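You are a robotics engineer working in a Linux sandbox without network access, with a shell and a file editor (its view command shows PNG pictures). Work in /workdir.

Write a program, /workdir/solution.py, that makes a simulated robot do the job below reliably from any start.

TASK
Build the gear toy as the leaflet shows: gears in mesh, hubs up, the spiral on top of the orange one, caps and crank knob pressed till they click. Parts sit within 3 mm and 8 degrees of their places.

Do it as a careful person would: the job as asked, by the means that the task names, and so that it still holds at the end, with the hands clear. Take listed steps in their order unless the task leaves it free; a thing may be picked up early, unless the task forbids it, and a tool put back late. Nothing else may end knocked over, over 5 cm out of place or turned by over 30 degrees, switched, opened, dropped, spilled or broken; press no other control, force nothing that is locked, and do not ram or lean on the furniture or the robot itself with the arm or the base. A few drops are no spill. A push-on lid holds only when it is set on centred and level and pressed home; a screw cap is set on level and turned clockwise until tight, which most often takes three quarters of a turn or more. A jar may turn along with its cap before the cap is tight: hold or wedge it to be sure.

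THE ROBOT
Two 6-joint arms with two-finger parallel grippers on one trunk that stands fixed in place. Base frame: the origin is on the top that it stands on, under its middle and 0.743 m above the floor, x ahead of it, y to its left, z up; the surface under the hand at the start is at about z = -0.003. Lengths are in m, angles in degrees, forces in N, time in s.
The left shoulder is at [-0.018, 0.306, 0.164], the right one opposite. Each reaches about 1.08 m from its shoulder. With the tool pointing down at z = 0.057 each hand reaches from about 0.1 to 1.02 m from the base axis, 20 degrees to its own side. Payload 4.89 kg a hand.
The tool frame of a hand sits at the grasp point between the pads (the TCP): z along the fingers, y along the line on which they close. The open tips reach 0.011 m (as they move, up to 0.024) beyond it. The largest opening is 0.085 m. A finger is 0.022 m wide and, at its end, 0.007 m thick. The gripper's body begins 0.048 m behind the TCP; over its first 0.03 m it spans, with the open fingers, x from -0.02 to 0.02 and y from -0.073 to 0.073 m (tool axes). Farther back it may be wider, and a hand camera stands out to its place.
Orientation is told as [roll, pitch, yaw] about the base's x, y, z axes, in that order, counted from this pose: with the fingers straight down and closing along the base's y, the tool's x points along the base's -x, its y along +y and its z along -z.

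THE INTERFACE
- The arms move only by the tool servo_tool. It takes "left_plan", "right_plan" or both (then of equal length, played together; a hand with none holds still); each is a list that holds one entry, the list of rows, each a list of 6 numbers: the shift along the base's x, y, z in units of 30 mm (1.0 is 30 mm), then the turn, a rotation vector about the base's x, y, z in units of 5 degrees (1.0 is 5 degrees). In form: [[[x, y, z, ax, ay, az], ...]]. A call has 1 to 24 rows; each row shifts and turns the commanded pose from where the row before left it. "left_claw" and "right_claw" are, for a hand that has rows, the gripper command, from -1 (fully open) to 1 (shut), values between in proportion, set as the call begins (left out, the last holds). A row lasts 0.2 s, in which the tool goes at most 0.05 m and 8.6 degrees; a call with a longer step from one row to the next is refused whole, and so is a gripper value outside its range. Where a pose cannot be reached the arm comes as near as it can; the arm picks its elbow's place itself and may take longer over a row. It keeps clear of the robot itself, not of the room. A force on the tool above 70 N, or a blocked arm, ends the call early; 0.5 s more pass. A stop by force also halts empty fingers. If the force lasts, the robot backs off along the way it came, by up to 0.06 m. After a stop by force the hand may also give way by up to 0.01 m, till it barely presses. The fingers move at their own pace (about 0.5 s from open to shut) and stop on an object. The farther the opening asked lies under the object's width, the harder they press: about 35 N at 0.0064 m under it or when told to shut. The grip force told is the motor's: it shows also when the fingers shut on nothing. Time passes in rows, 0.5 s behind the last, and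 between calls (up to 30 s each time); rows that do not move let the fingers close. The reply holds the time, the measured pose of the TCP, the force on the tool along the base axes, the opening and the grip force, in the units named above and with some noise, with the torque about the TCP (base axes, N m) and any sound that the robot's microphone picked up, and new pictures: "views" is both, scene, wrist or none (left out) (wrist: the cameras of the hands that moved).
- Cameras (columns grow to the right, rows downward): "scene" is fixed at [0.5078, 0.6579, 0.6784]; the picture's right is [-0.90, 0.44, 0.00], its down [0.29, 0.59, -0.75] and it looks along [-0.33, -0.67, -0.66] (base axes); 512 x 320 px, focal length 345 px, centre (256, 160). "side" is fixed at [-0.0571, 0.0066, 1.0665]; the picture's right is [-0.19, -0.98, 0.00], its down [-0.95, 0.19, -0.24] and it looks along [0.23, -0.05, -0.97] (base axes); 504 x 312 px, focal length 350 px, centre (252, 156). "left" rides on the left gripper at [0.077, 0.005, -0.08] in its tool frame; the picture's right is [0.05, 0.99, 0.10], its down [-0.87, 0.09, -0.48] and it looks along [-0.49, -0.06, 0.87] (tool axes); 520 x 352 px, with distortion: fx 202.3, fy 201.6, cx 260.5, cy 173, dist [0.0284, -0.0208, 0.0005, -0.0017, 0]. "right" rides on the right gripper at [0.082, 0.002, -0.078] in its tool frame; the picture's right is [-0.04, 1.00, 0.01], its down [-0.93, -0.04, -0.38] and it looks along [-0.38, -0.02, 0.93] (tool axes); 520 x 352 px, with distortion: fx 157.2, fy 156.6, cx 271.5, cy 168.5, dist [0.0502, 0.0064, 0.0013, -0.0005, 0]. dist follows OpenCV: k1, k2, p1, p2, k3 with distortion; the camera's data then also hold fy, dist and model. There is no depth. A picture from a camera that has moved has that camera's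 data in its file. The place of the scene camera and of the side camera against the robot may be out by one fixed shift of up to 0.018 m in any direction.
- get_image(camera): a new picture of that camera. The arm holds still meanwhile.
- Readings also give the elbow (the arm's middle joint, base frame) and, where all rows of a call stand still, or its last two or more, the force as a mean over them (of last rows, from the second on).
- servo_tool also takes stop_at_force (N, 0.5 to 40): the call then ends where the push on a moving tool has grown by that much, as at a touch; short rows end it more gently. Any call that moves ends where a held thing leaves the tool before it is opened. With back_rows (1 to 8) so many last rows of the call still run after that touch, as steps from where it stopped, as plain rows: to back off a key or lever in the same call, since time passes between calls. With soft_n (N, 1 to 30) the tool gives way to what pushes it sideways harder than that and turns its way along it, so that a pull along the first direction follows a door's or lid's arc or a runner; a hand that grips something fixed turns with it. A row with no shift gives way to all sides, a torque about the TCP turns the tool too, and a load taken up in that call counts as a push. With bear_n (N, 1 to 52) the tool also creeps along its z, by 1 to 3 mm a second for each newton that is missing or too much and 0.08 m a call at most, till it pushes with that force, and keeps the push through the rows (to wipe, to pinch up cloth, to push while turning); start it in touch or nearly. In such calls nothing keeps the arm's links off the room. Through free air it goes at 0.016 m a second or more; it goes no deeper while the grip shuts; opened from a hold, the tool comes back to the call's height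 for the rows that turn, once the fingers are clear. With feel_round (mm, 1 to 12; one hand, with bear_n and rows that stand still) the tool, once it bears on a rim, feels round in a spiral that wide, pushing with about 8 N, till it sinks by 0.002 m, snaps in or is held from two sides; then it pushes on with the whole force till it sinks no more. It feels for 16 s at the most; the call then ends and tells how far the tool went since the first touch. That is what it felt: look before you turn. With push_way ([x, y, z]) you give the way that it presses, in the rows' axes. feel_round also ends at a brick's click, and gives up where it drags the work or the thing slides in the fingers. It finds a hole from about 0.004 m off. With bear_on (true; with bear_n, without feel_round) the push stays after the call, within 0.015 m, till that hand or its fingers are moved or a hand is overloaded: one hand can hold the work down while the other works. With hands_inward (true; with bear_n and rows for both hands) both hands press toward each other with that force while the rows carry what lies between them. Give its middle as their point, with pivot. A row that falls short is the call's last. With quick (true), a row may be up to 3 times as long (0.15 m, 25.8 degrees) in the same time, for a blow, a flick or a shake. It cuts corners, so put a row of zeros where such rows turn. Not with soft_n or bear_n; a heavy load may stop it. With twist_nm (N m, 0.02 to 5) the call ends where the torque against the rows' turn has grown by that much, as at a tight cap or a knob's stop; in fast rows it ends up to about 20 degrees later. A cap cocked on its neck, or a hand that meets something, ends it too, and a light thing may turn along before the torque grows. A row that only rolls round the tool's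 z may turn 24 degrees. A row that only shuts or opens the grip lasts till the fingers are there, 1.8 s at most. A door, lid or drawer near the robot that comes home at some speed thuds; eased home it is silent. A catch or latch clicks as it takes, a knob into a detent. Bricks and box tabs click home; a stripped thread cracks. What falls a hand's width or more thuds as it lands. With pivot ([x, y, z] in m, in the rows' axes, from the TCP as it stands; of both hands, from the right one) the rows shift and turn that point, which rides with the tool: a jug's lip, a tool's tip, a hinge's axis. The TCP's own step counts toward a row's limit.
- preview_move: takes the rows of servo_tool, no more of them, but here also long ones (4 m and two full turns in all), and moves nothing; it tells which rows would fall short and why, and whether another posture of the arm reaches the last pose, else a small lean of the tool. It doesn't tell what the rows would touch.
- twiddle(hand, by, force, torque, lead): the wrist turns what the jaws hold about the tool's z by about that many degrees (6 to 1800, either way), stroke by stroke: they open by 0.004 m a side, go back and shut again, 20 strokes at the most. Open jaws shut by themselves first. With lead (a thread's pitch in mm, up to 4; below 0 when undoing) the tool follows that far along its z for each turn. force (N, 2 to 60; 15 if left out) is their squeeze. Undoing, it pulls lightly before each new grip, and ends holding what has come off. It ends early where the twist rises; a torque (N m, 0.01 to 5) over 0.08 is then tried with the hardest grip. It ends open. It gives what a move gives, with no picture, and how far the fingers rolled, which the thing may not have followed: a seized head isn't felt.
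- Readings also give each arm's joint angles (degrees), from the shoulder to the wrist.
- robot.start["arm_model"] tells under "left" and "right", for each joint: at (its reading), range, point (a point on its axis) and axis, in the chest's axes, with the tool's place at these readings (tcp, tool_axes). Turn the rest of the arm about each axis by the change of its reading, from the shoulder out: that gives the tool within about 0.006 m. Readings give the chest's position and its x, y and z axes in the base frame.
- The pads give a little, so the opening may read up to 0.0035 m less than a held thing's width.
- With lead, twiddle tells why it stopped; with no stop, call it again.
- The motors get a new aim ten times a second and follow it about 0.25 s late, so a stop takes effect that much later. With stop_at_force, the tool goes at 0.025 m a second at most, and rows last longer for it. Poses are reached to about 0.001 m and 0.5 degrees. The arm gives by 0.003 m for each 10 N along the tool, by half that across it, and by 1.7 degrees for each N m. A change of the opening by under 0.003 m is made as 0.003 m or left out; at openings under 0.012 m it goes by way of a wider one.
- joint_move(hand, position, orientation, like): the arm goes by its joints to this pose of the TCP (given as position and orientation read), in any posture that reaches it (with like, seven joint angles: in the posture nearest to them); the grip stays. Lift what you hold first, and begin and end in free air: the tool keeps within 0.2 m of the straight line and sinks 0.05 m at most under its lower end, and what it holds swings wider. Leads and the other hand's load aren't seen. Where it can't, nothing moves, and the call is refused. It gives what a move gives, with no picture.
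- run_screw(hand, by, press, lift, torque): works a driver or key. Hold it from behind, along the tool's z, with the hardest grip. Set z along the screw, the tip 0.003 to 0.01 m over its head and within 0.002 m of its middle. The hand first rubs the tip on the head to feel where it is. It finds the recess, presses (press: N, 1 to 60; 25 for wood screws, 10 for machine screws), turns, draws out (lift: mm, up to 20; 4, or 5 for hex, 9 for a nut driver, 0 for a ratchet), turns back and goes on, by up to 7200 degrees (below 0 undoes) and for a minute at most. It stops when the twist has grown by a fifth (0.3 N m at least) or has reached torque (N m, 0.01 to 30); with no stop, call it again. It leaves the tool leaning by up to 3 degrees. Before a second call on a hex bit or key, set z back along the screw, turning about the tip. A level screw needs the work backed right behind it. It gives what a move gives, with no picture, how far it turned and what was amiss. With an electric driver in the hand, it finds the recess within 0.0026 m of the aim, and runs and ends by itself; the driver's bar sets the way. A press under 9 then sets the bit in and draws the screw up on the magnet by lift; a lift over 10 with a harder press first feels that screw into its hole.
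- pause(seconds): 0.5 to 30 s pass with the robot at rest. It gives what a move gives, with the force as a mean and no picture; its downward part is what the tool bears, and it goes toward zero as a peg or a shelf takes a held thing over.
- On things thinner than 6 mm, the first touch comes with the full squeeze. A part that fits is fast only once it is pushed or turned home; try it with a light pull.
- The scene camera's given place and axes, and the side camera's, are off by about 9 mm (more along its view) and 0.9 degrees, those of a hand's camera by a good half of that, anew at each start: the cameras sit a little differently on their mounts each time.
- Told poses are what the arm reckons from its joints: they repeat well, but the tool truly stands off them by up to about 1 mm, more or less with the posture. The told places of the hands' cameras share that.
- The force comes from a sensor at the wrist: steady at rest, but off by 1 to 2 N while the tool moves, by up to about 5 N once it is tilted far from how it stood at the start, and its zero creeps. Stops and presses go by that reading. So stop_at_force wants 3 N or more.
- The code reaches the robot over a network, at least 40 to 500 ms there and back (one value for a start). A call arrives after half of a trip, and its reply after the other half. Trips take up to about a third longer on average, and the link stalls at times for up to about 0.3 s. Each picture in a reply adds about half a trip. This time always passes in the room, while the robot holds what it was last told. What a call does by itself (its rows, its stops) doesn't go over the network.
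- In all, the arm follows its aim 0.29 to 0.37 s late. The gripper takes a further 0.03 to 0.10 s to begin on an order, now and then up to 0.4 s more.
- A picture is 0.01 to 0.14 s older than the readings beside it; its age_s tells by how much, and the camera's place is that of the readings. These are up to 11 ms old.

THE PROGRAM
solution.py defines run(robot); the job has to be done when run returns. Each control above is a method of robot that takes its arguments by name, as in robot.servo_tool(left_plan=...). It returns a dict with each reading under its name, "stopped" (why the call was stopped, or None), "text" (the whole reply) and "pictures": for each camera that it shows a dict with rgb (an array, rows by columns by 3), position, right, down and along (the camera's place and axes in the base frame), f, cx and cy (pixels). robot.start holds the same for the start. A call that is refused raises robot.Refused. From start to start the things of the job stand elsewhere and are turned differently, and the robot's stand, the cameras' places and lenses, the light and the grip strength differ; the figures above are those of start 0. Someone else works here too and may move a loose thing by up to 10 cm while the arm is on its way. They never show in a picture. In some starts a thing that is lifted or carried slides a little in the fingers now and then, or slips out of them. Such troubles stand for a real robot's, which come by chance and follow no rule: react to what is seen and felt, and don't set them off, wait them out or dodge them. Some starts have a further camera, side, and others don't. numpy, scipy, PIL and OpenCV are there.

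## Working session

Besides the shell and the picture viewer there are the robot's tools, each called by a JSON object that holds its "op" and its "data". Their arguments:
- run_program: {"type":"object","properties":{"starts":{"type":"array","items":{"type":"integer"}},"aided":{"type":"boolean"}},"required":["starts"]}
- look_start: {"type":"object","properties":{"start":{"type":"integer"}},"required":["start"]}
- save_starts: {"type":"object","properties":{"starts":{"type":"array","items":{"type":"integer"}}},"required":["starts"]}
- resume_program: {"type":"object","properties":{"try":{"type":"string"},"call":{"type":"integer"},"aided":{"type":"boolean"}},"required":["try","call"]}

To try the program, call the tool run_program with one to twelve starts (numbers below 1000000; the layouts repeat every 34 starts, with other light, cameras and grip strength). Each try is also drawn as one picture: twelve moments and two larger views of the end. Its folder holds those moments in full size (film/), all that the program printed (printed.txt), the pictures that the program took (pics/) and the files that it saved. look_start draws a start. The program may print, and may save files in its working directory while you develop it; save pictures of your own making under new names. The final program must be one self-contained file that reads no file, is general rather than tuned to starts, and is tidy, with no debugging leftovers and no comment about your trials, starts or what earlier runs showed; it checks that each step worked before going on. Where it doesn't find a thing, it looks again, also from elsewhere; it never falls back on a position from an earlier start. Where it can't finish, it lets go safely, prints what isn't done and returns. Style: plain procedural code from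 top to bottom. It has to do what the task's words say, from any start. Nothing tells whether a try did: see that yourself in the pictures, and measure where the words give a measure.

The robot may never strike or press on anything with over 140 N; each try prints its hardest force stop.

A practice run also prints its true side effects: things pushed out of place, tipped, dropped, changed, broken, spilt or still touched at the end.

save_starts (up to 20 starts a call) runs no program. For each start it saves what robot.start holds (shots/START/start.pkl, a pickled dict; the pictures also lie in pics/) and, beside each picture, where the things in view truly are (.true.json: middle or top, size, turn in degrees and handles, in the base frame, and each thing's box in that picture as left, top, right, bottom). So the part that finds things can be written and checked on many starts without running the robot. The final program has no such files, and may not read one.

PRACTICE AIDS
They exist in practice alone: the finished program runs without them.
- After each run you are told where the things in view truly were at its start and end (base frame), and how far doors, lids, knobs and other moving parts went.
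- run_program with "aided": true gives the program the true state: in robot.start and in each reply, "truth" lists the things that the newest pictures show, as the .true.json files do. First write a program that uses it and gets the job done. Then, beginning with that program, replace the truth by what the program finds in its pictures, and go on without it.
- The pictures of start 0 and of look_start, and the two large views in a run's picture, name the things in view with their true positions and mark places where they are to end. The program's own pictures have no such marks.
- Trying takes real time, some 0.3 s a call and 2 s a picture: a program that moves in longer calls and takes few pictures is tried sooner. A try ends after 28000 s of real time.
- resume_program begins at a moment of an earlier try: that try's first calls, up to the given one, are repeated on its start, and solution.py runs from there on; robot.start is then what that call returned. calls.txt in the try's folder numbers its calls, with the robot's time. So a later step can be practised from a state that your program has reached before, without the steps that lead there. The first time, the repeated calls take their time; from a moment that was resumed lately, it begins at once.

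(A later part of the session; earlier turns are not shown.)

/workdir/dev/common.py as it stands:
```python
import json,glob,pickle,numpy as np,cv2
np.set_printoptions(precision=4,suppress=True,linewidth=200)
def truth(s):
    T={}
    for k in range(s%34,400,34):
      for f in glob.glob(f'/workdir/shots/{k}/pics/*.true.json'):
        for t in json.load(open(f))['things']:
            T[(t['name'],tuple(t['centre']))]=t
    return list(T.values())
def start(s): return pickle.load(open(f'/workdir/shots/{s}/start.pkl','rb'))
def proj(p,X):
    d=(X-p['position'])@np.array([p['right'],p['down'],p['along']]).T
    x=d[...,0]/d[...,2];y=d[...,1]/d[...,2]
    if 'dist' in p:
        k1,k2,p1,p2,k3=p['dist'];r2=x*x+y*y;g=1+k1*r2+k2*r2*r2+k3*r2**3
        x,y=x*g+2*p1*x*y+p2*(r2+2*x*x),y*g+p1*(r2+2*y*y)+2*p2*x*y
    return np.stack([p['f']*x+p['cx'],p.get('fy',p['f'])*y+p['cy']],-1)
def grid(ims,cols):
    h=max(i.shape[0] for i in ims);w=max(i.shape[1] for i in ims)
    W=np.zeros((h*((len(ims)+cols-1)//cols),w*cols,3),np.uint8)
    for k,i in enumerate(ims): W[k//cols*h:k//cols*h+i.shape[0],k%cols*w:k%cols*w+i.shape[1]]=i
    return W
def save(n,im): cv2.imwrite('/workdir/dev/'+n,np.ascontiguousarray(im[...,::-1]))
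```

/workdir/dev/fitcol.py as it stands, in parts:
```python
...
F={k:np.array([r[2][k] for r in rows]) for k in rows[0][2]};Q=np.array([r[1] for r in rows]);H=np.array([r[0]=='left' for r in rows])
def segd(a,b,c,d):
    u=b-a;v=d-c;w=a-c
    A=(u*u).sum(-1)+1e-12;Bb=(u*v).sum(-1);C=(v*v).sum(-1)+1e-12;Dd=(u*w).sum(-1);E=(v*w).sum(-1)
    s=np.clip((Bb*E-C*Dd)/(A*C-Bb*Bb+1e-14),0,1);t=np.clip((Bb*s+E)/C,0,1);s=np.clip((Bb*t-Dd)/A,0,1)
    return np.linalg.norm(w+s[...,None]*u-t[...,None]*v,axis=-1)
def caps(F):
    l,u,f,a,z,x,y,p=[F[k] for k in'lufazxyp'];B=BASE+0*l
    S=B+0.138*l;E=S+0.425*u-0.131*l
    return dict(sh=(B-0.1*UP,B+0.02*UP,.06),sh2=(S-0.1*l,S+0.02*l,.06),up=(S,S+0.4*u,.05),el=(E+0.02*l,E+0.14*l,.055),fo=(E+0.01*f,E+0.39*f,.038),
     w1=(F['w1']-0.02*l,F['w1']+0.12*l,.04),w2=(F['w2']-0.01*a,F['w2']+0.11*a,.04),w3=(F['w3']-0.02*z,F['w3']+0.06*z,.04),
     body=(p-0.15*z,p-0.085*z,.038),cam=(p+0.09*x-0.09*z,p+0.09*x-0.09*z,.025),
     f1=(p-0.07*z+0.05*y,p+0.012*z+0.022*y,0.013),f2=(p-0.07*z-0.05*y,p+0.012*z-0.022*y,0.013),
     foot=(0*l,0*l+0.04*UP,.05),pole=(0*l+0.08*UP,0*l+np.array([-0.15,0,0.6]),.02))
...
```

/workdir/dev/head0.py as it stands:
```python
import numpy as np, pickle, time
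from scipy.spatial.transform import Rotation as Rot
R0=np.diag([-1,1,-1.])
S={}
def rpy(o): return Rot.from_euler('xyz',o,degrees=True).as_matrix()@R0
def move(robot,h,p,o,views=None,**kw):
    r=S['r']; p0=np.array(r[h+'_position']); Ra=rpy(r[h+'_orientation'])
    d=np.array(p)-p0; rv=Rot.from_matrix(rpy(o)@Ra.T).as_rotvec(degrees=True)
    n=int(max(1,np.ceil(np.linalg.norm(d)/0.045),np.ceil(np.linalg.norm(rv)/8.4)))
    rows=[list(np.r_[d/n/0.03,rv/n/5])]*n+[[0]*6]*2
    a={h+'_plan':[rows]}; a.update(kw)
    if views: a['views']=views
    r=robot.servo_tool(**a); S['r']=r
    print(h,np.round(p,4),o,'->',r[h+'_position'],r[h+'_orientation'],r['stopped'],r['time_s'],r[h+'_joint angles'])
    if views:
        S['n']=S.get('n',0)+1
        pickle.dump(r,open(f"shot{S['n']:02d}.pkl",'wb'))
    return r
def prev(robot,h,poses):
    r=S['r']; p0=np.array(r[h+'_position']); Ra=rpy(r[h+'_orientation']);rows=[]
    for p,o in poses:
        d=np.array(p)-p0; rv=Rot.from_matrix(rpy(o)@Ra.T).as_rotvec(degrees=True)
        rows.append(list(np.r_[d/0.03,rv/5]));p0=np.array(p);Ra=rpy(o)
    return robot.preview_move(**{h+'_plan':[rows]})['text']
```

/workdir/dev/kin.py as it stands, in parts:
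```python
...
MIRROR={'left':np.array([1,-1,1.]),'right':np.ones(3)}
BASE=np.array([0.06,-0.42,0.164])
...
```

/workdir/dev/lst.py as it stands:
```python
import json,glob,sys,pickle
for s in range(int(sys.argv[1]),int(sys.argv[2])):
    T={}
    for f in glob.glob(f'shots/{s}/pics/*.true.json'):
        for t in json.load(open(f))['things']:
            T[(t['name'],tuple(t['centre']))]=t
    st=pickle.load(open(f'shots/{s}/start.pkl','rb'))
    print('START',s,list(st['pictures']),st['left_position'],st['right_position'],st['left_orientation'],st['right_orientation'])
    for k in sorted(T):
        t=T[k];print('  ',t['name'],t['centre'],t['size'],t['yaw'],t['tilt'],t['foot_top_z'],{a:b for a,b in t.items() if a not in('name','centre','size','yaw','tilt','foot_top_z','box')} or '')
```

View /workdir/dev/a.png

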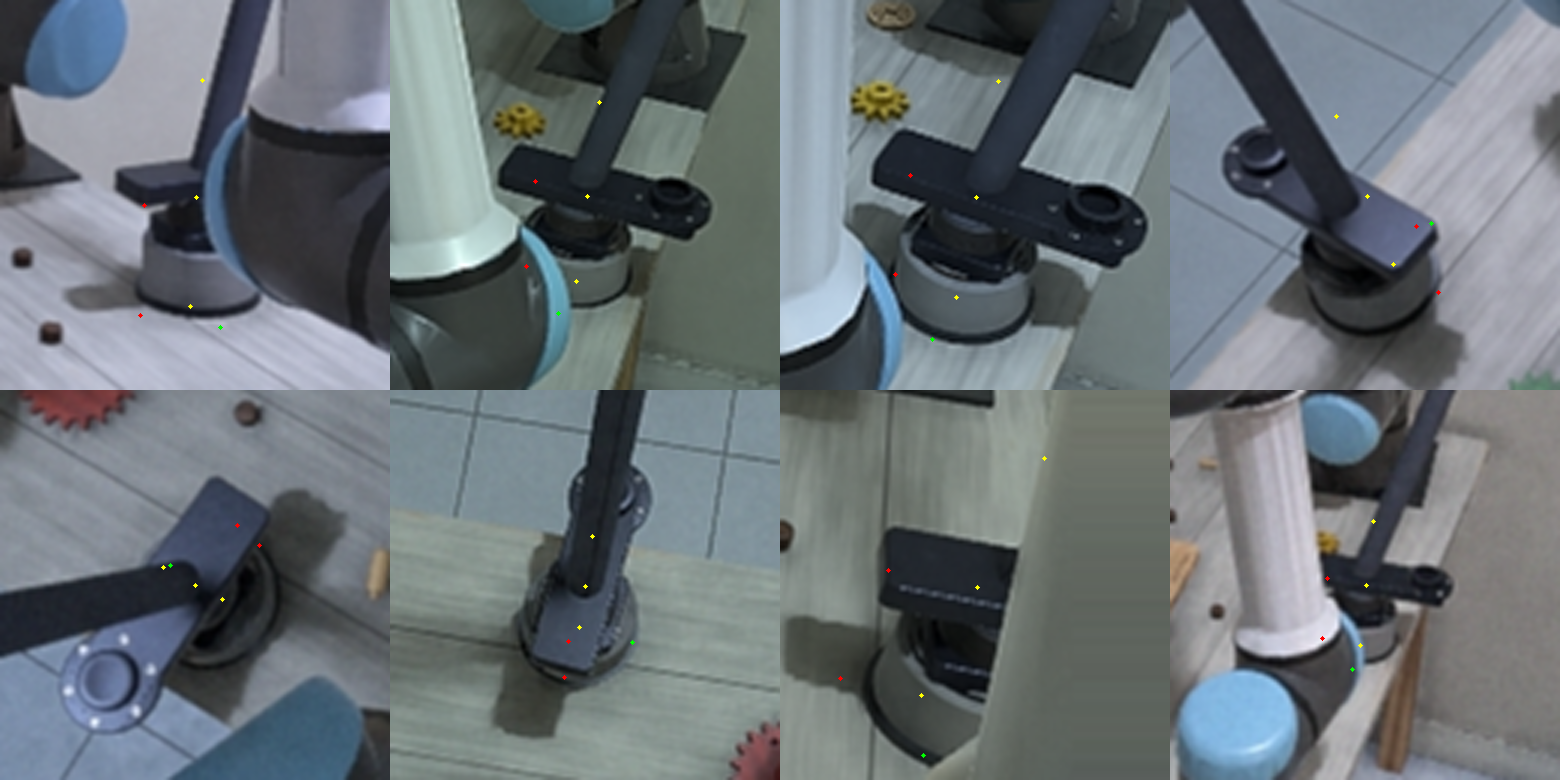

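```bash
cd /workdir/dev; cat > fitcol2.py <<'E'
from fitcol import *
from scipy.optimize import least_squares
P0=dict(b0=-.15,b1=-.085,br=.038,cx=.085,cz=-.085,cr=.015,ky=.045,kz=-.075,kr=.018,k2y=.04,k2z=-.03,fy=.025,fz=.016,fr=.009,
 foot_r=.05,foot_h=.05,brx=.07,bry=.024,brz0=.1,brz1=.12,px0=-0.005,px1=-.15,pr=.018,base_r=.075,base_h=.1,pl=.09,plh=.006)
names=list(P0)
def pts(P):
    z,x,y,p=[F[k] for k in'zxyp'];o=[]
    def add(n,a,b,r,k):
        for t in np.linspace(0,1,k): o.append((n,a+(b-a)*t,r))
    add('body',p+P['b0']*z,p+P['b1']*z,P['br'],5)
    c=p+P['cx']*x+P['cz']*z;add('cam',c,c,P['cr'],1)
    for s in(1,-1):
        add('kn',p+s*P['ky']*y+P['kz']*z,p+s*P['k2y']*y+P['k2z']*z,P['kr'],4)
        add('fi',p+s*P['fy']*y-0.02*z,p+s*P['fy']*y+P['fz']*z,P['fr'],4)
    C=caps(F)
    for n,k in(('w1',8),('w2',8),('w3',6),('fo',20)): add(n,*C[n],k)
    return o,C
def sd(d): return np.linalg.norm(np.maximum(d,0),axis=-1)+np.minimum(d.max(-1),0)
def cyl(X,c,r,h): return sd(np.stack([np.linalg.norm(X[:,:2]-c,axis=1)-r,X[:,2]-h],-1))
def box(X,lo,hi): return sd(np.maximum(np.array(lo)-X,X-np.array(hi)))
M2=0.01
def dist(v):
    P=dict(zip(names,v));o,C=pts(P);d=[];nm=[]
    for n,X,r in o:
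        for b in('sh','sh2','up','fo'):
            if (n=='fo' and b!='sh') or (b=='fo' and n[0]=='w') or (n=='w1' and b=='fo'): continue
            d.append(segd(X,X,*C[b][:2])-r-C[b][2]-0.04);nm.append((n,b))
        for b,e in dict(foot=cyl(X,[0,0],P['foot_r'],P['foot_h']),brk=box(X,[-.11,-P['bry'],P['brz0']],[P['brx'],P['bry'],P['brz1']]),
            pole=segd(X,X,np.array([P['px0'],0,.12]),np.array([P['px1'],0,.6]))-P['pr'],base=cyl(X,BASE[:2],P['base_r'],P['base_h']),
            plate=box(X,[.06-P['pl'],-.42-P['pl'],-1],[.06+P['pl'],-.42+P['pl'],P['plh']])).items():
            d.append(e-r-M2);nm.append((n,b))
    return np.array(d),nm
v0=np.array(list(P0.values()))
s=least_squares(lambda v:np.r_[dist(v)[0].min(0),0.05*(v-v0)],v0,loss='soft_l1',f_scale=0.002,x_scale=0.01,max_nfev=40)
print({k:round(float(x),4) for k,x in zip(names,s.x)})
d,nm=dist(s.x);k=d.argmin(0);m=d.min(0)
for pr in sorted(set(nm)):
    sel=np.array([nm[i]==pr for i in k])
    if sel.any(): print(pr,sel.sum(),(np.percentile(m[sel],[0,10,50,90,100])*1000).round())
for i in np.where(m>0.015)[0][:20]: print(nm[k[i]],m[i].round(3),Q[i].round(),F['p'][i])
E
python3 fitcol2.py
```

```text
Counter({('3', "the arm would meet the robot's body"): 1116, ('2', "the arm would meet the robot's body"): 256, ('1', 'joint 6 at its end (1 is at the shoulder)'): 110, ('2', 'joint 6 at its end (1 is at the shoulder)'): 34, ('2', 'the arm would meet the other arm'): 33, ('3', "the arm can't take that pose from this posture"): 18, ('3', 'the arm would meet the other arm'): 12, 'every row is in reach': 11, ('3', 'joint 6 at its end (1 is at the shoulder)'): 7, ('1', "the arm would meet the robot's body"): 3}) 1116
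{'b0': -0.2545, 'b1': -0.0971, 'br': 0.0414, 'cx': 0.0809, 'cz': -0.1012, 'cr': 0.0034, 'ky': 0.0477, 'kz': -0.075, 'kr': 0.0084, 'k2y': 0.0395, 'k2z': -0.0424, 'fy': 0.0227, 'fz': 0.01, 'fr': 0.0013, 'foot_r': 0.0554, 'foot_h': 0.0538, 'brx': 0.029, 'bry': 0.0087, 'brz0': 0.1505, 'brz1': 0.111, 'px0': -0.0028, 'px1': -0.1317, 'pr': 0.0222, 'base_r': 0.075, 'base_h': 0.1, 'pl': 0.0984, 'plh': 0.0212}
('body', 'brk') 5 [-14.  -9.   0.   1.   1.]
('body', 'fo') 17 [-4. -1. 38. 44. 44.]
('body', 'foot') 4 [-1. -1.  1.  4.  5.]
('body', 'pole') 55 [-18. -14.  -1.   5.   7.]
('body', 'sh2') 6 [-9. -8. -4.  4.  5.]
('cam', 'fo') 1 [-31. -31. -31. -31. -31.]
('cam', 'foot') 8 [-1. -0.  6. 13. 18.]
('cam', 'pole') 76 [-3. -2.  1.  6. 23.]
('cam', 'sh') 1 [9. 9. 9. 9. 9.]
('cam', 'sh2') 66 [-16. -12.  -1.   3.  20.]
('fi', 'foot') 91 [-11.  -2.   0.   3.  21.]
('fi', 'plate') 72 [-26. -14.  -1.   9.  14.]
('fi', 'pole') 28 [-3. -2.  2. 15. 24.]
('fi', 'sh') 21 [-19. -16.  -2.  19.  21.]
('fi', 'sh2') 53 [-23. -11.  -2.   7.  36.]
('fi', 'up') 8 [-32.  -9.   3.  12.  23.]
('fo', 'pole') 6 [39. 39. 42. 42. 42.]
('kn', 'brk') 1 [18. 18. 18. 18. 18.]
('kn', 'foot') 107 [-4. -2. -0.  1.  3.]
('kn', 'pole') 50 [-5. -2.  0.  5. 17.]
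('kn', 'sh') 2 [-3. -3. -3. -3. -3.]
('kn', 'sh2') 86 [-18.  -7.   0.   4.  36.]
('kn', 'up') 1 [-12. -12. -12. -12. -12.]
('w1', 'sh') 244 [-3. -2.  1.  2.  2.]
('w2', 'pole') 25 [-19. -17. -11.  -2.   1.]
('w2', 'sh2') 4 [-0.  0.  2.  4.  5.]
('w2', 'up') 71 [-6. -4. -0.  2.  4.]
('w3', 'pole') 7 [-13. -12.  -7.  -4.  -1.]
('fi', 'foot') 0.021 [  47.  -11.  148.  133.   53. -106.] [ 0.0409 -0.0288  0.097 ]
('fo', 'pole') 0.042 [-65. -55. 124.  70.  90.  43.] [ 0.2331 -0.473   0.3032]
('fo', 'pole') 0.04 [ -67.  -54.  130.   76.   90. -104.] [ 0.2362 -0.4938  0.2655]
('body', 'fo') 0.044 [ -39.  -57.  119.   62.   90. -114.] [ 0.215  -0.3728  0.3394]
('fi', 'sh2') 0.031 [-60. -55. 139.  84.  90.  31.] [ 0.2467 -0.4729  0.2062]
('fi', 'sh2') 0.017 [-48. -52. 125.  53.  90.  -9.] [ 0.1966 -0.3686  0.2806]
('fi', 'sh') 0.021 [-38. -13. 147.  94. 114.  -3.] [ 0.1785 -0.4684  0.0725]
('body', 'fo') 0.036 [-38. -58. 131.  47.  38.  66.] [ 0.29   -0.1876  0.3232]
('kn', 'pole') 0.017 [ 66.   8. 117. 103.  82. -66.] [0.062  0.0015 0.1031]
('fi', 'sh2') 0.036 [-70. -54. 134.  80.  90.  79.] [ 0.2352 -0.5078  0.2393]
('body', 'fo') 0.044 [-37. -62. 117.  55.  90.  11.] [ 0.1762 -0.3402  0.3475]
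('kn', 'sh2') 0.036 [ -38.  -57.  141.   88.   90. -143.] [ 0.2597 -0.4085  0.1993]
('cam', 'foot') 0.018 [ 69.  20. 156. 208. 103.  80.] [ 0.1221 -0.0348  0.025 ]
('fi', 'sh') 0.015 [-12.  -7. 146.  98. 119. -84.] [ 0.1995 -0.4316  0.0654]
('fo', 'pole') 0.039 [-63. -57. 135.  91.  90. -12.] [ 0.2606 -0.5174  0.2674]
('body', 'fo') 0.035 [ -59.  -55.  118.   48.  113. -103.] [ 0.1129 -0.435   0.344 ]
('fi', 'pole') 0.024 [ 63.   7. 119. 106.  74.  23.] [0.0564 0.0135 0.1023]
('fi', 'pole') 0.018 [ 50.  -8. 138. 108.  55. -64.] [ 0.0206 -0.0455  0.1123]
('body', 'fo') 0.023 [ 79.  22. 154. 198. 128. 139.] [ 0.1427 -0.0787  0.025 ]
('fi', 'sh2') 0.02 [ -63.  -57.  139.   81.   75. -127.] [ 0.2947 -0.4447  0.217 ]
```

```bash
cd /workdir/dev; cat > fitcol3.py <<'E'
from fitcol import *
from scipy.optimize import least_squares
def hand(w):
    dy=0.037-(0.0854-w)/2;tip=np.sqrt(0.0575**2-dy**2)-0.033;o=[]
    th=np.arcsin(0.037/0.0575)-np.arcsin(dy/0.0575)
    for s in(1,-1):
        for x in(-.008,0,.008):
            o+=[('fi',[x,s*(w/2+.004),tip-.004],.004),('fi',[x,s*(w/2+.005),tip-.014],.005),('fi',[x,s*(w/2+.007),tip-.026],.007)]
        o+=[('kn',[0,s*(w/2+.01),tip-.042],.014),('kn',[0,s*(w/2+.02),tip-.052],.014),('kn',[0,s*(.025+.032*np.cos(th-.13)),-.083+.032*np.sin(th-.13)],.014)]
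    o+=[('body',[0,0,z],.04) for z in(-.095,-.115,-.135,-.155)]
    o+=[('cam',[.085,0,-.09],.02)]
    return o
def sd(d): return np.linalg.norm(np.maximum(d,0),axis=-1)+np.minimum(d.max(-1),0)
def cyl(X,c,r,h): return sd(np.stack([np.linalg.norm(X[:,:2]-c,axis=1)-r,X[:,2]-h],-1))
def box(X,lo,hi): return sd(np.maximum(np.array(lo)-X,X-np.array(hi)))
C=caps(F)
def alld(g):
    o=[(n,F['p']+(c[0] if n!='cam' else g[3])*F['x']+c[1]*F['y']+(c[2] if n!='cam' else g[4])*F['z'],r) for n,c,r in hand(0.0422)]
    for n,k in(('w1',8),('w2',8),('w3',6),('fo',12),('el',5),('up',10)):
        a,b,r=C[n];o+=[(n,a+(b-a)*t,r) for t in np.linspace(0,1,k)]
    d={}
    for n,X,r in o:
        e=dict(foot=cyl(X,[0,0],.05,g[2]),pole=segd(X,X,np.array([g[0],0,.1]),np.array([g[1],0,.6]))-.018)
        if n not in('el','up'):
            e['base']=cyl(X,BASE[:2],.075,g[5])
            for b in('sh','sh2','up','fo'):
                if (n=='fo' and b!='sh') or (b=='fo' and n[0]=='w'): continue
                e[b]=segd(X,X,*C[b][:2])-C[b][2]
        for b in e:
            k=('arm' if n in('w1','w2','w3','fo','el','up') else n,'arm' if b in('sh','sh2','up','fo') else b)
            d[k]=np.minimum(d.get(k,9),e[b]-r)
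    return d
g0=np.array([0,-.14,.05,.085,-.09,.02]);keys=list(alld(g0));m0=np.array([0.04 if k[1]=='arm' else 0.012 for k in keys])
cache={}
def res(v):
    g=tuple(v[:6])
    if g not in cache: cache[g]=np.array(list(alld(v[:6]).values()))
    return cache[g]-v[6:,None]
v0=np.r_[g0,m0]
s=least_squares(lambda v:np.r_[res(v).min(0),0.05*(v-v0)],v0,loss='soft_l1',f_scale=0.002,x_scale=0.01,max_nfev=40)
print(s.x[:6]);d=res(s.x);k=d.argmin(0);m=d.min(0)
for i,pr in enumerate(keys):
    if (k==i).any(): print(pr,(k==i).sum(),s.x[6+i].round(3),(np.percentile(m[k==i],[0,10,50,90,100])*1000).round())
for i in np.where(m>0.012)[0][:20]: print(keys[k[i]],m[i].round(3),Q[i].round(),F['p'][i])
E
python3 fitcol3.py | tail -n +2
```

```text
[-0.0026 -0.1325  0.0472  0.0845 -0.0923  0.0633]
('fi', 'foot') 82 0.004 [-11.  -4.   0.   2.  10.]
('fi', 'pole') 36 0.007 [-5. -3. -0. 11. 15.]
('fi', 'base') 78 0.025 [-24.  -9.  -0.   6.   7.]
('fi', 'arm') 60 0.024 [-27.  -9.   0.   8.  11.]
('kn', 'foot') 113 0.005 [-5. -4.  0.  3.  8.]
('kn', 'pole') 54 0.008 [-6. -5. -0.  4. 15.]
('kn', 'arm') 91 0.028 [-16.  -7.   0.   4.  10.]
('body', 'foot') 5 0.019 [-7. -5. -0.  3.  4.]
('body', 'pole') 50 0.018 [-18. -12.   0.   5.   8.]
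('body', 'arm') 6 0.036 [-5. -4. -0.  6.  9.]
('cam', 'foot') 9 0.0 [-3. -3. -1. 11. 18.]
('cam', 'pole') 76 -0.002 [-4. -3.  0.  6. 14.]
('cam', 'base') 2 0.018 [-1. -1. -0.  1.  1.]
('cam', 'arm') 62 0.014 [-19.  -7.   0.   6.   9.]
('arm', 'pole') 63 0.01 [-14.  -7.   0.  15.  23.]
('arm', 'arm') 329 0.04 [-6. -3.  0.  1.  6.]
('fi', 'pole') 0.013 [  47.  -11.  148.  133.   53. -106.] [ 0.0409 -0.0288  0.097 ]
('arm', 'pole') 0.015 [ -67.  -54.  130.   76.   90. -104.] [ 0.2362 -0.4938  0.2655]
('fi', 'pole') 0.015 [ 54.  11. 122.  95.  67. 143.] [ 0.0574 -0.0364  0.0767]
('arm', 'pole') 0.016 [-38. -58. 131.  47.  38.  66.] [ 0.29   -0.1876  0.3232]
('arm', 'pole') 0.018 [-70. -54. 134.  80.  90.  79.] [ 0.2352 -0.5078  0.2393]
('arm', 'pole') 0.023 [-37. -62. 117.  55.  90.  11.] [ 0.1762 -0.3402  0.3475]
('arm', 'pole') 0.012 [ -38.  -57.  141.   88.   90. -143.] [ 0.2597 -0.4085  0.1993]
('fi', 'pole') 0.012 [ 63.   7. 119. 106.  74.  23.] [0.0564 0.0135 0.1023]
('fi', 'pole') 0.013 [ 50.  -8. 138. 108.  55. -64.] [ 0.0206 -0.0455  0.1123]
('cam', 'foot') 0.018 [ 79.  22. 154. 198. 128. 139.] [ 0.1427 -0.0787  0.025 ]
('arm', 'pole') 0.022 [ -38.  -64.  124.   37.  111. -163.] [ 0.0591 -0.357   0.3002]
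('cam', 'pole') 0.014 [ 56.   5. 138. 112.  72. 124.] [ 0.0232 -0.1055  0.025 ]
('arm', 'pole') 0.015 [-38. -58. 119.  60.  90. 111.] [ 0.204  -0.3627  0.3389]
('kn', 'pole') 0.015 [ 60.  15. 112.  86.  77.  -9.] [ 0.0647 -0.0293  0.0961]
('arm', 'pole') 0.014 [-66. -54. 136.  81.  90. -13.] [ 0.2409 -0.4953  0.2287]
('arm', 'pole') 0.017 [ -68.  -54.  137.   83.   90. -104.] [ 0.2399 -0.5051  0.2201]
```

```bash
cd /workdir/dev; cat > fitcol4.py <<'E'
exec(open('fitcol3.py').read().split('def alld')[0])
def tube(X,a,d,L,r):
    t=((X-a)*d).sum(-1);rad=np.linalg.norm(X-a-t[:,None]*d,axis=1)
    return sd(np.stack([rad-r,np.maximum(-t,t-L)],-1))
P0=dict(px0=0,px1=-.135,pr=.018,fr=.05,fh=.05,cx=.085,cz=-.09,cr=.015,br=.075,bh=.02,shr=.06,shh=.22,s2l=.2,s2r=.06,upr=.05,bodr=.04,kr=0,fir=0,ma=.04,wr=0,elr=0)
names=list(P0)
def alld(v):
    P=dict(zip(names,v))
    o=[(n,F['p']+(c[0] if n!='cam' else P['cx'])*F['x']+c[1]*F['y']+(c[2] if n!='cam' else P['cz'])*F['z'],dict(cam=P['cr'],body=P['bodr'],kn=r+P['kr'],fi=r+P['fir'])[n]) for n,c,r in hand(0.0422)]
    for n,k in(('w1',8),('w2',8),('w3',6),('fo',12),('el',5),('up',10)):
        a,b,r=C[n];o+=[(n,a+(b-a)*t,r) for t in np.linspace(0,1,k)]
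    d={}
    for n,X,r in o:
        arm=n in('w1','w2','w3','fo','el','up')
        e=dict(foot=cyl(X,[0,0],P['fr'],P['fh']),pole=segd(X,X,np.array([P['px0'],0,.1]),np.array([P['px1'],0,.6]))-P['pr']-(P['wr'] if n[0]=='w' else P['elr'] if arm else 0))
        if not arm:
            e['base']=cyl(X,BASE[:2],P['br'],P['bh']);e['sh']=cyl(X,BASE[:2],P['shr'],P['shh']);e['sh2']=tube(X,BASE,F['l'],P['s2l'],P['s2r'])
            e['up']=segd(X,X,*C['up'][:2])-P['upr'];e['fo']=segd(X,X,*C['fo'][:2])-.04
        elif n not in('el','up'):
            for b in('sh','sh2','up'):
                if (n=='fo' and b!='sh'): continue
                e[b]=segd(X,X,*C[b][:2])-C[b][2]-P['ma']+.005
        for b in e:
            k=(n,b);d[k]=np.minimum(d.get(k,9),e[b]-r-.005)
    return d
v0=np.array(list(P0.values()));keys=list(alld(v0))
res=lambda v:np.array(list(alld(v).values()))
s=least_squares(lambda v:np.r_[res(v).min(0),0.05*(v-v0)],v0,loss='soft_l1',f_scale=0.002,x_scale=0.01,max_nfev=40)
print({k:round(float(x),4) for k,x in zip(names,s.x)});d=res(s.x);k=d.argmin(0);m=d.min(0)
for i,pr in enumerate(keys):
    if (k==i).any(): print(pr,(k==i).sum(),(np.percentile(m[k==i],[0,10,50,90,100])*1000).round())
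E
python3 fitcol4.py | tail -n +2
```

```text
{'px0': 0.001, 'px1': -0.1269, 'pr': -0.003, 'fr': 0.0301, 'fh': 0.0389, 'cx': 0.0816, 'cz': -0.1, 'cr': 0.0345, 'br': 0.0761, 'bh': 0.0623, 'shr': 0.0225, 'shh': 0.2433, 's2l': 0.1613, 's2r': 0.062, 'upr': 0.0574, 'bodr': 0.0711, 'kr': 0.0209, 'fir': 0.0188, 'ma': 0.0403, 'wr': 0.018, 'elr': 0.0331}
('fi', 'foot') 80 [-11.  -5.   0.   3.  11.]
('fi', 'pole') 30 [-4. -1.  1. 11. 15.]
('fi', 'base') 76 [-24.  -9.  -0.   5.   7.]
('fi', 'sh') 5 [-5. -3.  2.  4.  5.]
('fi', 'sh2') 42 [-14.  -9.  -1.   6.   9.]
('fi', 'up') 11 [-35.  -4.  -0.   2.   4.]
('kn', 'foot') 124 [-7. -3.  0.  3.  9.]
('kn', 'pole') 53 [-5. -4. -0.  3. 15.]
('kn', 'base') 3 [-4. -3. -2.  3.  4.]
('kn', 'sh') 1 [-7. -7. -7. -7. -7.]
('kn', 'sh2') 82 [-13.  -5.   0.   4.   6.]
('kn', 'up') 1 [-14. -14. -14. -14. -14.]
('body', 'foot') 4 [1. 2. 4. 6. 6.]
('body', 'pole') 53 [-17. -10.   1.   5.   7.]
('body', 'sh2') 8 [-7. -5. -0.  5.  8.]
('body', 'fo') 3 [-1. -1. -0.  4.  6.]
('cam', 'foot') 8 [-1. -1.  2.  7. 10.]
('cam', 'pole') 78 [-5. -3. -0.  5. 16.]
('cam', 'base') 2 [3. 4. 5. 6. 6.]
('cam', 'sh2') 60 [-19. -10.   0.   3.   7.]
('cam', 'up') 2 [2. 3. 4. 6. 6.]
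('cam', 'fo') 2 [-29. -26. -15.  -4.  -1.]
('w1', 'sh') 249 [-3. -2.  0.  1.  6.]
('w2', 'pole') 17 [-7. -6. -1.  2.  4.]
('w2', 'sh2') 4 [-0. -0.  2.  4.  4.]
('w2', 'up') 75 [-6. -4. -0.  2.  3.]
('w3', 'pole') 11 [-3. -1.  1.  6.  9.]
('el', 'pole') 32 [-14.  -9.   1.  10.  20.]
```

```bash
cd /workdir; python3 dev/lst.py 24 25 | cut -c1-110; cat dev/head0.py dev/kin.py - > solution.py <<'E'
def aim(robot,h,c,dist,yaw,pitch,roll=0,**kw):
    R=Rot.from_euler('ZYX',[yaw,pitch,roll],degrees=True).as_matrix()@R0
    p=np.array(c)-R@(np.array([0.08,0,-0.078])+dist*np.array([-0.33,0,0.944]))
    move(robot,h,p,[roll,pitch,yaw],'wrist',**kw)
def run(robot):
    S['r']=robot.start
    T={t['name']:t for t in robot.start['truth']}
    for h in MIRROR:
        move(robot,h,np.array(S['r'][h+'_position'])+[-0.05,0,0.05],[0,0,0])
        move(robot,h,np.array([0.3,-0.36,0.4])*MIRROR[h],[0,0,0])
    B=np.array(T['gear board']['centre'])
    for h in MIRROR:
        s=MIRROR[h][1]
        move(robot,h,B+[0,0,0.2],[0,0,0])
        for yaw,pitch,roll,d in[(0,20,0,.24),(0,-10,0,.24),(0,40,0,.24),(0,15,20,.2),(0,15,-20,.2),(-70,10,0,.22),(60,0,0,.17),(90,10,0,.24),(150,0,0,.2),(60,0,0,.25)]:
            aim(robot,h,B,d,yaw*s,pitch,roll)
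        if h=='left': move(robot,h,np.array([0.3,-0.36,0.4])*MIRROR[h],[0,0,0])
    h='right'
    for n in['red gear','crank knob','green gear']:
        c=np.array(T[n]['centre'])
        move(robot,h,c+[0,0,0.14],[0,0,0])
        for yaw,pitch,roll,d in[(0,20,0,.14),(0,-25,0,.14),(70,0,0,.135),(-70,0,0,.135)]:
            aim(robot,h,c,d,yaw,pitch,roll)
        move(robot,h,c+[0,0,0.14],[0,0,0])
    move(robot,h,[0.27,-0.2,0.14],[0,0,0],'wrist',right_claw=1)
    for d in([0,0,0],)*3+([.0002,0,0],)*5+([-.0002,0,0],)*5+([0,.0005,0],)*4+([0,-.0005,0],)*4+([0,0,-.01],)*4:
        r=robot.servo_tool(right_plan=[[list(np.array(d)/0.03)+[0,0,0]]]);S['r']=r
        print(d,r['right_position'],r['right_orientation'],r['right_ft_force'])
    for p in([0.27,-0.2,0.04],list(B+[-0.05,0.02,0.035])):
        move(robot,h,p[:2]+[0.14],[0,0,0])
        move(robot,h,p,[0,0,0])
        r=robot.servo_tool(right_plan=[[[0,0,-0.05,0,0,0]]*24],stop_at_force=4);S['r']=r
        print([l for l in r['text'].split('\n') if not l.startswith('left')])
        r=robot.pause(seconds=0.6);S['r']=r
        print(r['right_position'],r['right_mean force'])
        for k in range(4):
            r=robot.servo_tool(right_plan=[[[0,0,-0.05,0,0,0],[0]*6,[0]*6]]);S['r']=r
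            print(r['right_position'],r['right_mean force'])
        for k in range(2):
            r=robot.servo_tool(right_plan=[[[0]*6,[0]*6]]);S['r']=r
            print(r['right_position'],r['right_mean force'])
        move(robot,h,p[:2]+[0.14],[0,0,0])
E
```

```text
START 24 ['scene', 'right', 'left', 'side'] [0.5385, 0.1569, 0.3018] [0.5214, -0.3228, 0.2568] [0.0, 0.0, 0.0]
   axle cap [0.201, -0.043, 0.002] [0.021, 0.021, 0.015] 79.0 0 [-0.005, 0.009] 
   axle cap [0.212, -0.198, 0.002] [0.021, 0.021, 0.015] 130.0 0 [-0.005, 0.009] 
   axle cap [0.364, 0.31, 0.002] [0.021, 0.021, 0.015] -108.0 0 [-0.005, 0.009] 
   axle cap [0.42, -0.024, 0.002] [0.021, 0.021, 0.015] -15.0 0 [-0.005, 0.009] 
   axle cap [0.473, -0.194, 0.002] [0.021, 0.021, 0.015] 141.0 0 [-0.005, 0.009] 
   blue gear [0.147, 0.303, 0.005] [0.087, 0.087, 0.021] 176.0 0 [-0.005, 0.015] 
   crank knob [0.398, -0.164, 0.003] [0.017, 0.017, 0.041] 32.0 90 [-0.005, 0.011] 
   gear board [0.317, 0.032, 0.024] [0.297, 0.147, 0.059] -88.0 0 [-0.005, 0.053] 
   gear toy leaflet [0.593, 0.03, 0.137] [0.451, 0.207, 0.285] -87.0 0 [-0.005, 0.28] 
   green gear [0.335, -0.403, 0.005] [0.067, 0.067, 0.021] 79.0 0 [-0.005, 0.015] 
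   orange gear [0.153, 0.1, 0.005] [0.048, 0.048, 0.021] 19.0 0 [-0.005, 0.015] 
   red gear [0.378, -0.248, 0.005] [0.107, 0.107, 0.021] 11.0 0 [-0.005, 0.015] 
   spiral disc [0.065, -0.275, -0.001] [0.05, 0.05, 0.009] -6.0 0 [-0.005, 0.003] 
   yellow gear [0.411, 0.419, 0.005] [0.057, 0.055, 0.021] -174.0 0 [-0.005, 0.015] 
```

{"op": "run_program", "data": {"starts": [24], "aided": true}}

```text
start 24: the program ran to its end; ended at 174 s after 93 calls; force stops 0; side effects: none; picture: runs/007_start24/film.png
truly, at the start (base frame, m): gear board middle [0.317, 0.032, 0.024], turned -88.0 degrees; red gear middle [0.378, -0.248, 0.005], turned 11.0 degrees; yellow gear middle [0.411, 0.419, 0.005], turned -174.0 degrees; blue gear middle [0.147, 0.303, 0.005], turned 176.0 degrees; orange gear middle [0.153, 0.1, 0.005], turned 19.0 degrees; green gear middle [0.335, -0.403, 0.005], turned 79.0 degrees; spiral disc middle [0.065, -0.275, -0.001], turned -6.0 degrees; axle cap middle [0.473, -0.194, 0.002], turned 141.0 degrees; axle cap middle [0.364, 0.31, 0.002], turned -108.0 degrees; axle cap middle [0.42, -0.024, 0.002], turned -15.0 degrees; axle cap middle [0.201, -0.043, 0.002], turned 79.0 degrees; axle cap middle [0.212, -0.198, 0.002], turned 130.0 degrees; crank knob middle [0.398, -0.164, 0.003], turned 32.0 degrees; gear toy leaflet middle [0.593, 0.03, 0.137], turned -87.0 degrees
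truly, at the end (base frame, m): gear board middle [0.317, 0.032, 0.024], turned -88.0 degrees; red gear middle [0.378, -0.248, 0.005], turned 11.0 degrees; yellow gear middle [0.411, 0.419, 0.005], turned -174.0 degrees; blue gear middle [0.147, 0.303, 0.005], turned 176.0 degrees; orange gear middle [0.153, 0.1, 0.005], turned 19.0 degrees; green gear middle [0.335, -0.403, 0.005], turned 79.0 degrees; spiral disc middle [0.065, -0.275, -0.001], turned -6.0 degrees; axle cap middle [0.473, -0.194, 0.002], turned 141.0 degrees; axle cap middle [0.364, 0.31, 0.002], turned -108.0 degrees; axle cap middle [0.42, -0.024, 0.002], turned -15.0 degrees; axle cap middle [0.201, -0.043, 0.002], turned 79.0 degrees; axle cap middle [0.212, -0.198, 0.002], turned 130.0 degrees; crank knob middle [0.398, -0.164, 0.003], turned 32.0 degrees; gear toy leaflet middle [0.593, 0.03, 0.137], turned -87.0 degrees
ition: [0.27, -0.2001, 0.0185]', 'right_orientation: [0.0, 0.1, -0.1]', 'right_ft_force: [0.0, 0.0, 0.8]', 'right_ft_torque: [0.02, 0.0, 0.01]', 'right_width: 0.0', 'right_grasp_force: 44.8', 'right_joint angles: [20.2, -6.0, 0.0, 152.3, 146.2, 90.0, 20.3]', 'right_elbow: [0.0161, -0.429, 0.587]', "right joints allow a turn about the tool's z of: [150.0, -190.0]", 'chest position: [-0.0, 0.0001, 0.164]', 'chest axes: [[1.0, 0.0, 0.0], [0.0, 1.0, 0.0], [0.0, 0.0, 1.0]]', "stopped in row 17 (right hand): the force on the tool changed by as much as was asked; the commanded pose now lies on the row's line, as far along as the tool got"]
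[0.27, -0.2002, 0.0185] [0.13, -0.08, 0.46]
[0.2699, -0.2001, 0.0185] [-0.85, -0.45, 3.48]
[0.2699, -0.2001, 0.0185] [-2.49, -1.21, 10.02]
[0.27, -0.2001, 0.0185] [-3.34, -1.57, 13.24]
[0.27, -0.2001, 0.0184] [-4.91, -2.27, 19.56]
[0.27, -0.2001, 0.0184] [-4.92, -2.28, 19.7]
[0.27, -0.2001, 0.0184] [-4.9, -2.26, 19.68]
right [ 0.27 -0.2   0.14] [0, 0, 0] -> [0.2697, -0.1995, 0.1342] [0.0, 0.1, -0.1] None 155.9 [20.3, -24.7, 0.0, 141.0, 116.2, 90.0, 20.4]
right [0.267 0.052 0.14 ] [0, 0, 0] -> [0.2674, 0.0517, 0.1398] [-0.1, 0.1, 0.4] None 158.2 [51.2, 8.4, 0.0, 112.7, 121.0, 90.0, 50.8]
right [0.267 0.052 0.059] [0, 0, 0] -> [0.2669, 0.0523, 0.0593] [0.2, -0.3, -0.2] None 159.7 [51.3, 15.6, 0.0, 118.4, 134.5, 90.1, 51.5]
['time_s: 163.6', 'right_position: [0.2673, 0.0525, 0.0384]', 'right_orientation: [0.2, -0.3, -0.2]', 'right_ft_force: [0.4, 0.0, 1.0]', 'right_ft_torque: [0.0, 0.07, 0.02]', 'right_width: 0.0', 'right_grasp_force: 44.9', 'right_joint angles: [51.3, 18.0, 0.0, 119.4, 137.8, 90.1, 51.5]', 'right_elbow: [0.137, -0.3131, 0.5682]', "right joints allow a turn about the tool's z of: [120.0, -220.0]", 'chest position: [-0.0, 0.0001, 0.164]', 'chest axes: [[1.0, 0.0, 0.0], [0.0, 1.0, 0.0], [0.0, 0.0, 1.0]]', "stopped in row 17 (right hand): the force on the tool changed by as much as was asked; the commanded pose now lies on the row's line, as far along as the tool got"]
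[0.2673, 0.0525, 0.0384] [0.31, 0.03, 0.8]
[0.2673, 0.0525, 0.0384] [-0.09, -0.54, 3.33]
[0.2674, 0.0525, 0.0384] [-0.85, -1.88, 8.47]
[0.2674, 0.0525, 0.0384] [-1.26, -2.6, 11.22]
[0.2674, 0.0525, 0.0384] [-1.91, -3.8, 16.35]
[0.2674, 0.0525, 0.0384] [-1.88, -3.78, 16.44]
[0.2674, 0.0525, 0.0384] [-1.87, -3.76, 16.44]
right [0.267 0.052 0.14 ] [0, 0, 0] -> [0.2667, 0.0518, 0.1343] [0.2, -0.1, 0.2] None 173.6 [51.2, 8.7, 0.0, 113.4, 122.3, 90.0, 51.0]
```

```bash
cd /workdir; d=runs/007_start24; sed -n '46,72p' $d/printed.txt | cut -c1-150; grep -c None $d/printed.txt; ls $d/pics/*.png | wc -l; cd dev; python3 - <<'E'
from common import *
ims=[]
T={t['name']:np.array(t['centre']) for t in truth(24)}
for k,n in[(12,'gear board'),(13,'gear board'),(17,'gear board'),(21,'red gear'),(22,'red gear'),(25,'crank knob'),(26,'crank knob'),(27,'crank knob'),(28,'crank knob'),(29,'green gear'),(30,'green gear'),(33,None)]:
    p=pickle.load(open(f'../runs/007_start24/shot{k:02d}.pkl','rb'))['pictures']['right']
    uv=proj(p,T[n]) if n else (260,250);w=220 if n in('gear board','red gear',None) else 132
    ims.append(cv2.resize(cv2.getRectSubPix(p['rgb'],(w,w),tuple(map(float,np.round(uv)+.5))),(440,440),interpolation=cv2.INTER_CUBIC))
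save('a.png',grid(ims,4))
E
```

```text
right [ 0.27 -0.2   0.14] [0, 0, 0] -> [0.2692, -0.2007, 0.14] [0.1, -0.2, -0.1] None 117.3 [20.1, -25.7, 0.0, 140.7, 115.2, 90.0, 20.1]
[0, 0, 0] [0.2693, -0.2008, 0.1399] [0.1, -0.2, 0.0] [0.4, -0.3, -0.2]
[0, 0, 0] [0.2693, -0.2008, 0.14] [0.1, -0.2, 0.0] [0.1, 0.0, -0.2]
[0, 0, 0] [0.2693, -0.2008, 0.1399] [0.1, -0.2, 0.0] [0.3, 0.0, -0.1]
[0.0002, 0, 0] [0.2693, -0.2008, 0.1399] [0.1, -0.2, 0.0] [0.2, -0.2, 0.1]
[0.0002, 0, 0] [0.2708, -0.2006, 0.1399] [0.1, -0.2, 0.0] [0.1, -0.2, 0.2]
[0.0002, 0, 0] [0.2708, -0.2006, 0.1399] [0.1, -0.2, 0.0] [0.2, -0.1, -0.2]
[0.0002, 0, 0] [0.2708, -0.2006, 0.1399] [0.1, -0.2, 0.0] [0.1, -0.2, 0.1]
[0.0002, 0, 0] [0.2708, -0.2006, 0.1399] [0.1, -0.2, -0.1] [0.4, -0.2, -0.2]
[-0.0002, 0, 0] [0.2708, -0.2006, 0.1399] [0.1, -0.2, 0.0] [0.2, -0.3, -0.1]
[-0.0002, 0, 0] [0.2708, -0.2006, 0.1399] [0.1, -0.2, 0.0] [0.3, 0.0, 0.0]
[-0.0002, 0, 0] [0.2708, -0.2006, 0.1399] [0.1, -0.2, 0.0] [0.1, -0.2, -0.4]
[-0.0002, 0, 0] [0.2708, -0.2006, 0.1399] [0.1, -0.2, 0.0] [0.0, -0.3, -0.2]
[-0.0002, 0, 0] [0.2694, -0.2008, 0.1398] [0.1, -0.2, 0.0] [0.1, 0.0, -0.2]
[0, 0.0005, 0] [0.2695, -0.2008, 0.1398] [0.1, -0.2, 0.0] [0.0, -0.4, 0.0]
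[0, 0.0005, 0] [0.2695, -0.1996, 0.1397] [0.1, -0.2, 0.0] [0.1, -0.3, -0.2]
[0, 0.0005, 0] [0.2695, -0.1996, 0.1398] [0.1, -0.2, 0.0] [0.2, -0.5, -0.2]
[0, 0.0005, 0] [0.2696, -0.1986, 0.1397] [0.1, -0.2, 0.0] [0.2, -0.2, 0.1]
[0, -0.0005, 0] [0.2695, -0.1996, 0.1396] [0.1, -0.2, 0.0] [0.3, -0.1, -0.1]
[0, -0.0005, 0] [0.2696, -0.1996, 0.1396] [0.1, -0.2, 0.0] [0.3, 0.0, 0.0]
[0, -0.0005, 0] [0.2694, -0.2004, 0.1395] [0.1, -0.2, 0.0] [0.3, 0.1, -0.1]
[0, -0.0005, 0] [0.2694, -0.2004, 0.1395] [0.1, -0.2, 0.0] [0.3, 0.0, -0.1]
[0, 0, -0.01] [0.2694, -0.2004, 0.1302] [0.1, -0.1, 0.0] [0.6, 0.0, 0.7]
[0, 0, -0.01] [0.2694, -0.2007, 0.1201] [0.1, -0.1, -0.1] [0.1, 0.1, 0.0]
[0, 0, -0.01] [0.2697, -0.2004, 0.1097] [0.1, -0.2, -0.1] [0.4, -0.4, 0.5]
[0, 0, -0.01] [0.2695, -0.2005, 0.1] [0.1, -0.1, -0.1] [0.2, -0.1, 0.3]
right [ 0.27 -0.2   0.14] [0, 0, 0] -> [0.2703, -0.2006, 0.1401] [0.1, -0.2, 0.0] None 140.4 [20.0, -25.6, 0.0, 140.5, 115.2, 90.0, 20.1]
52
37
```

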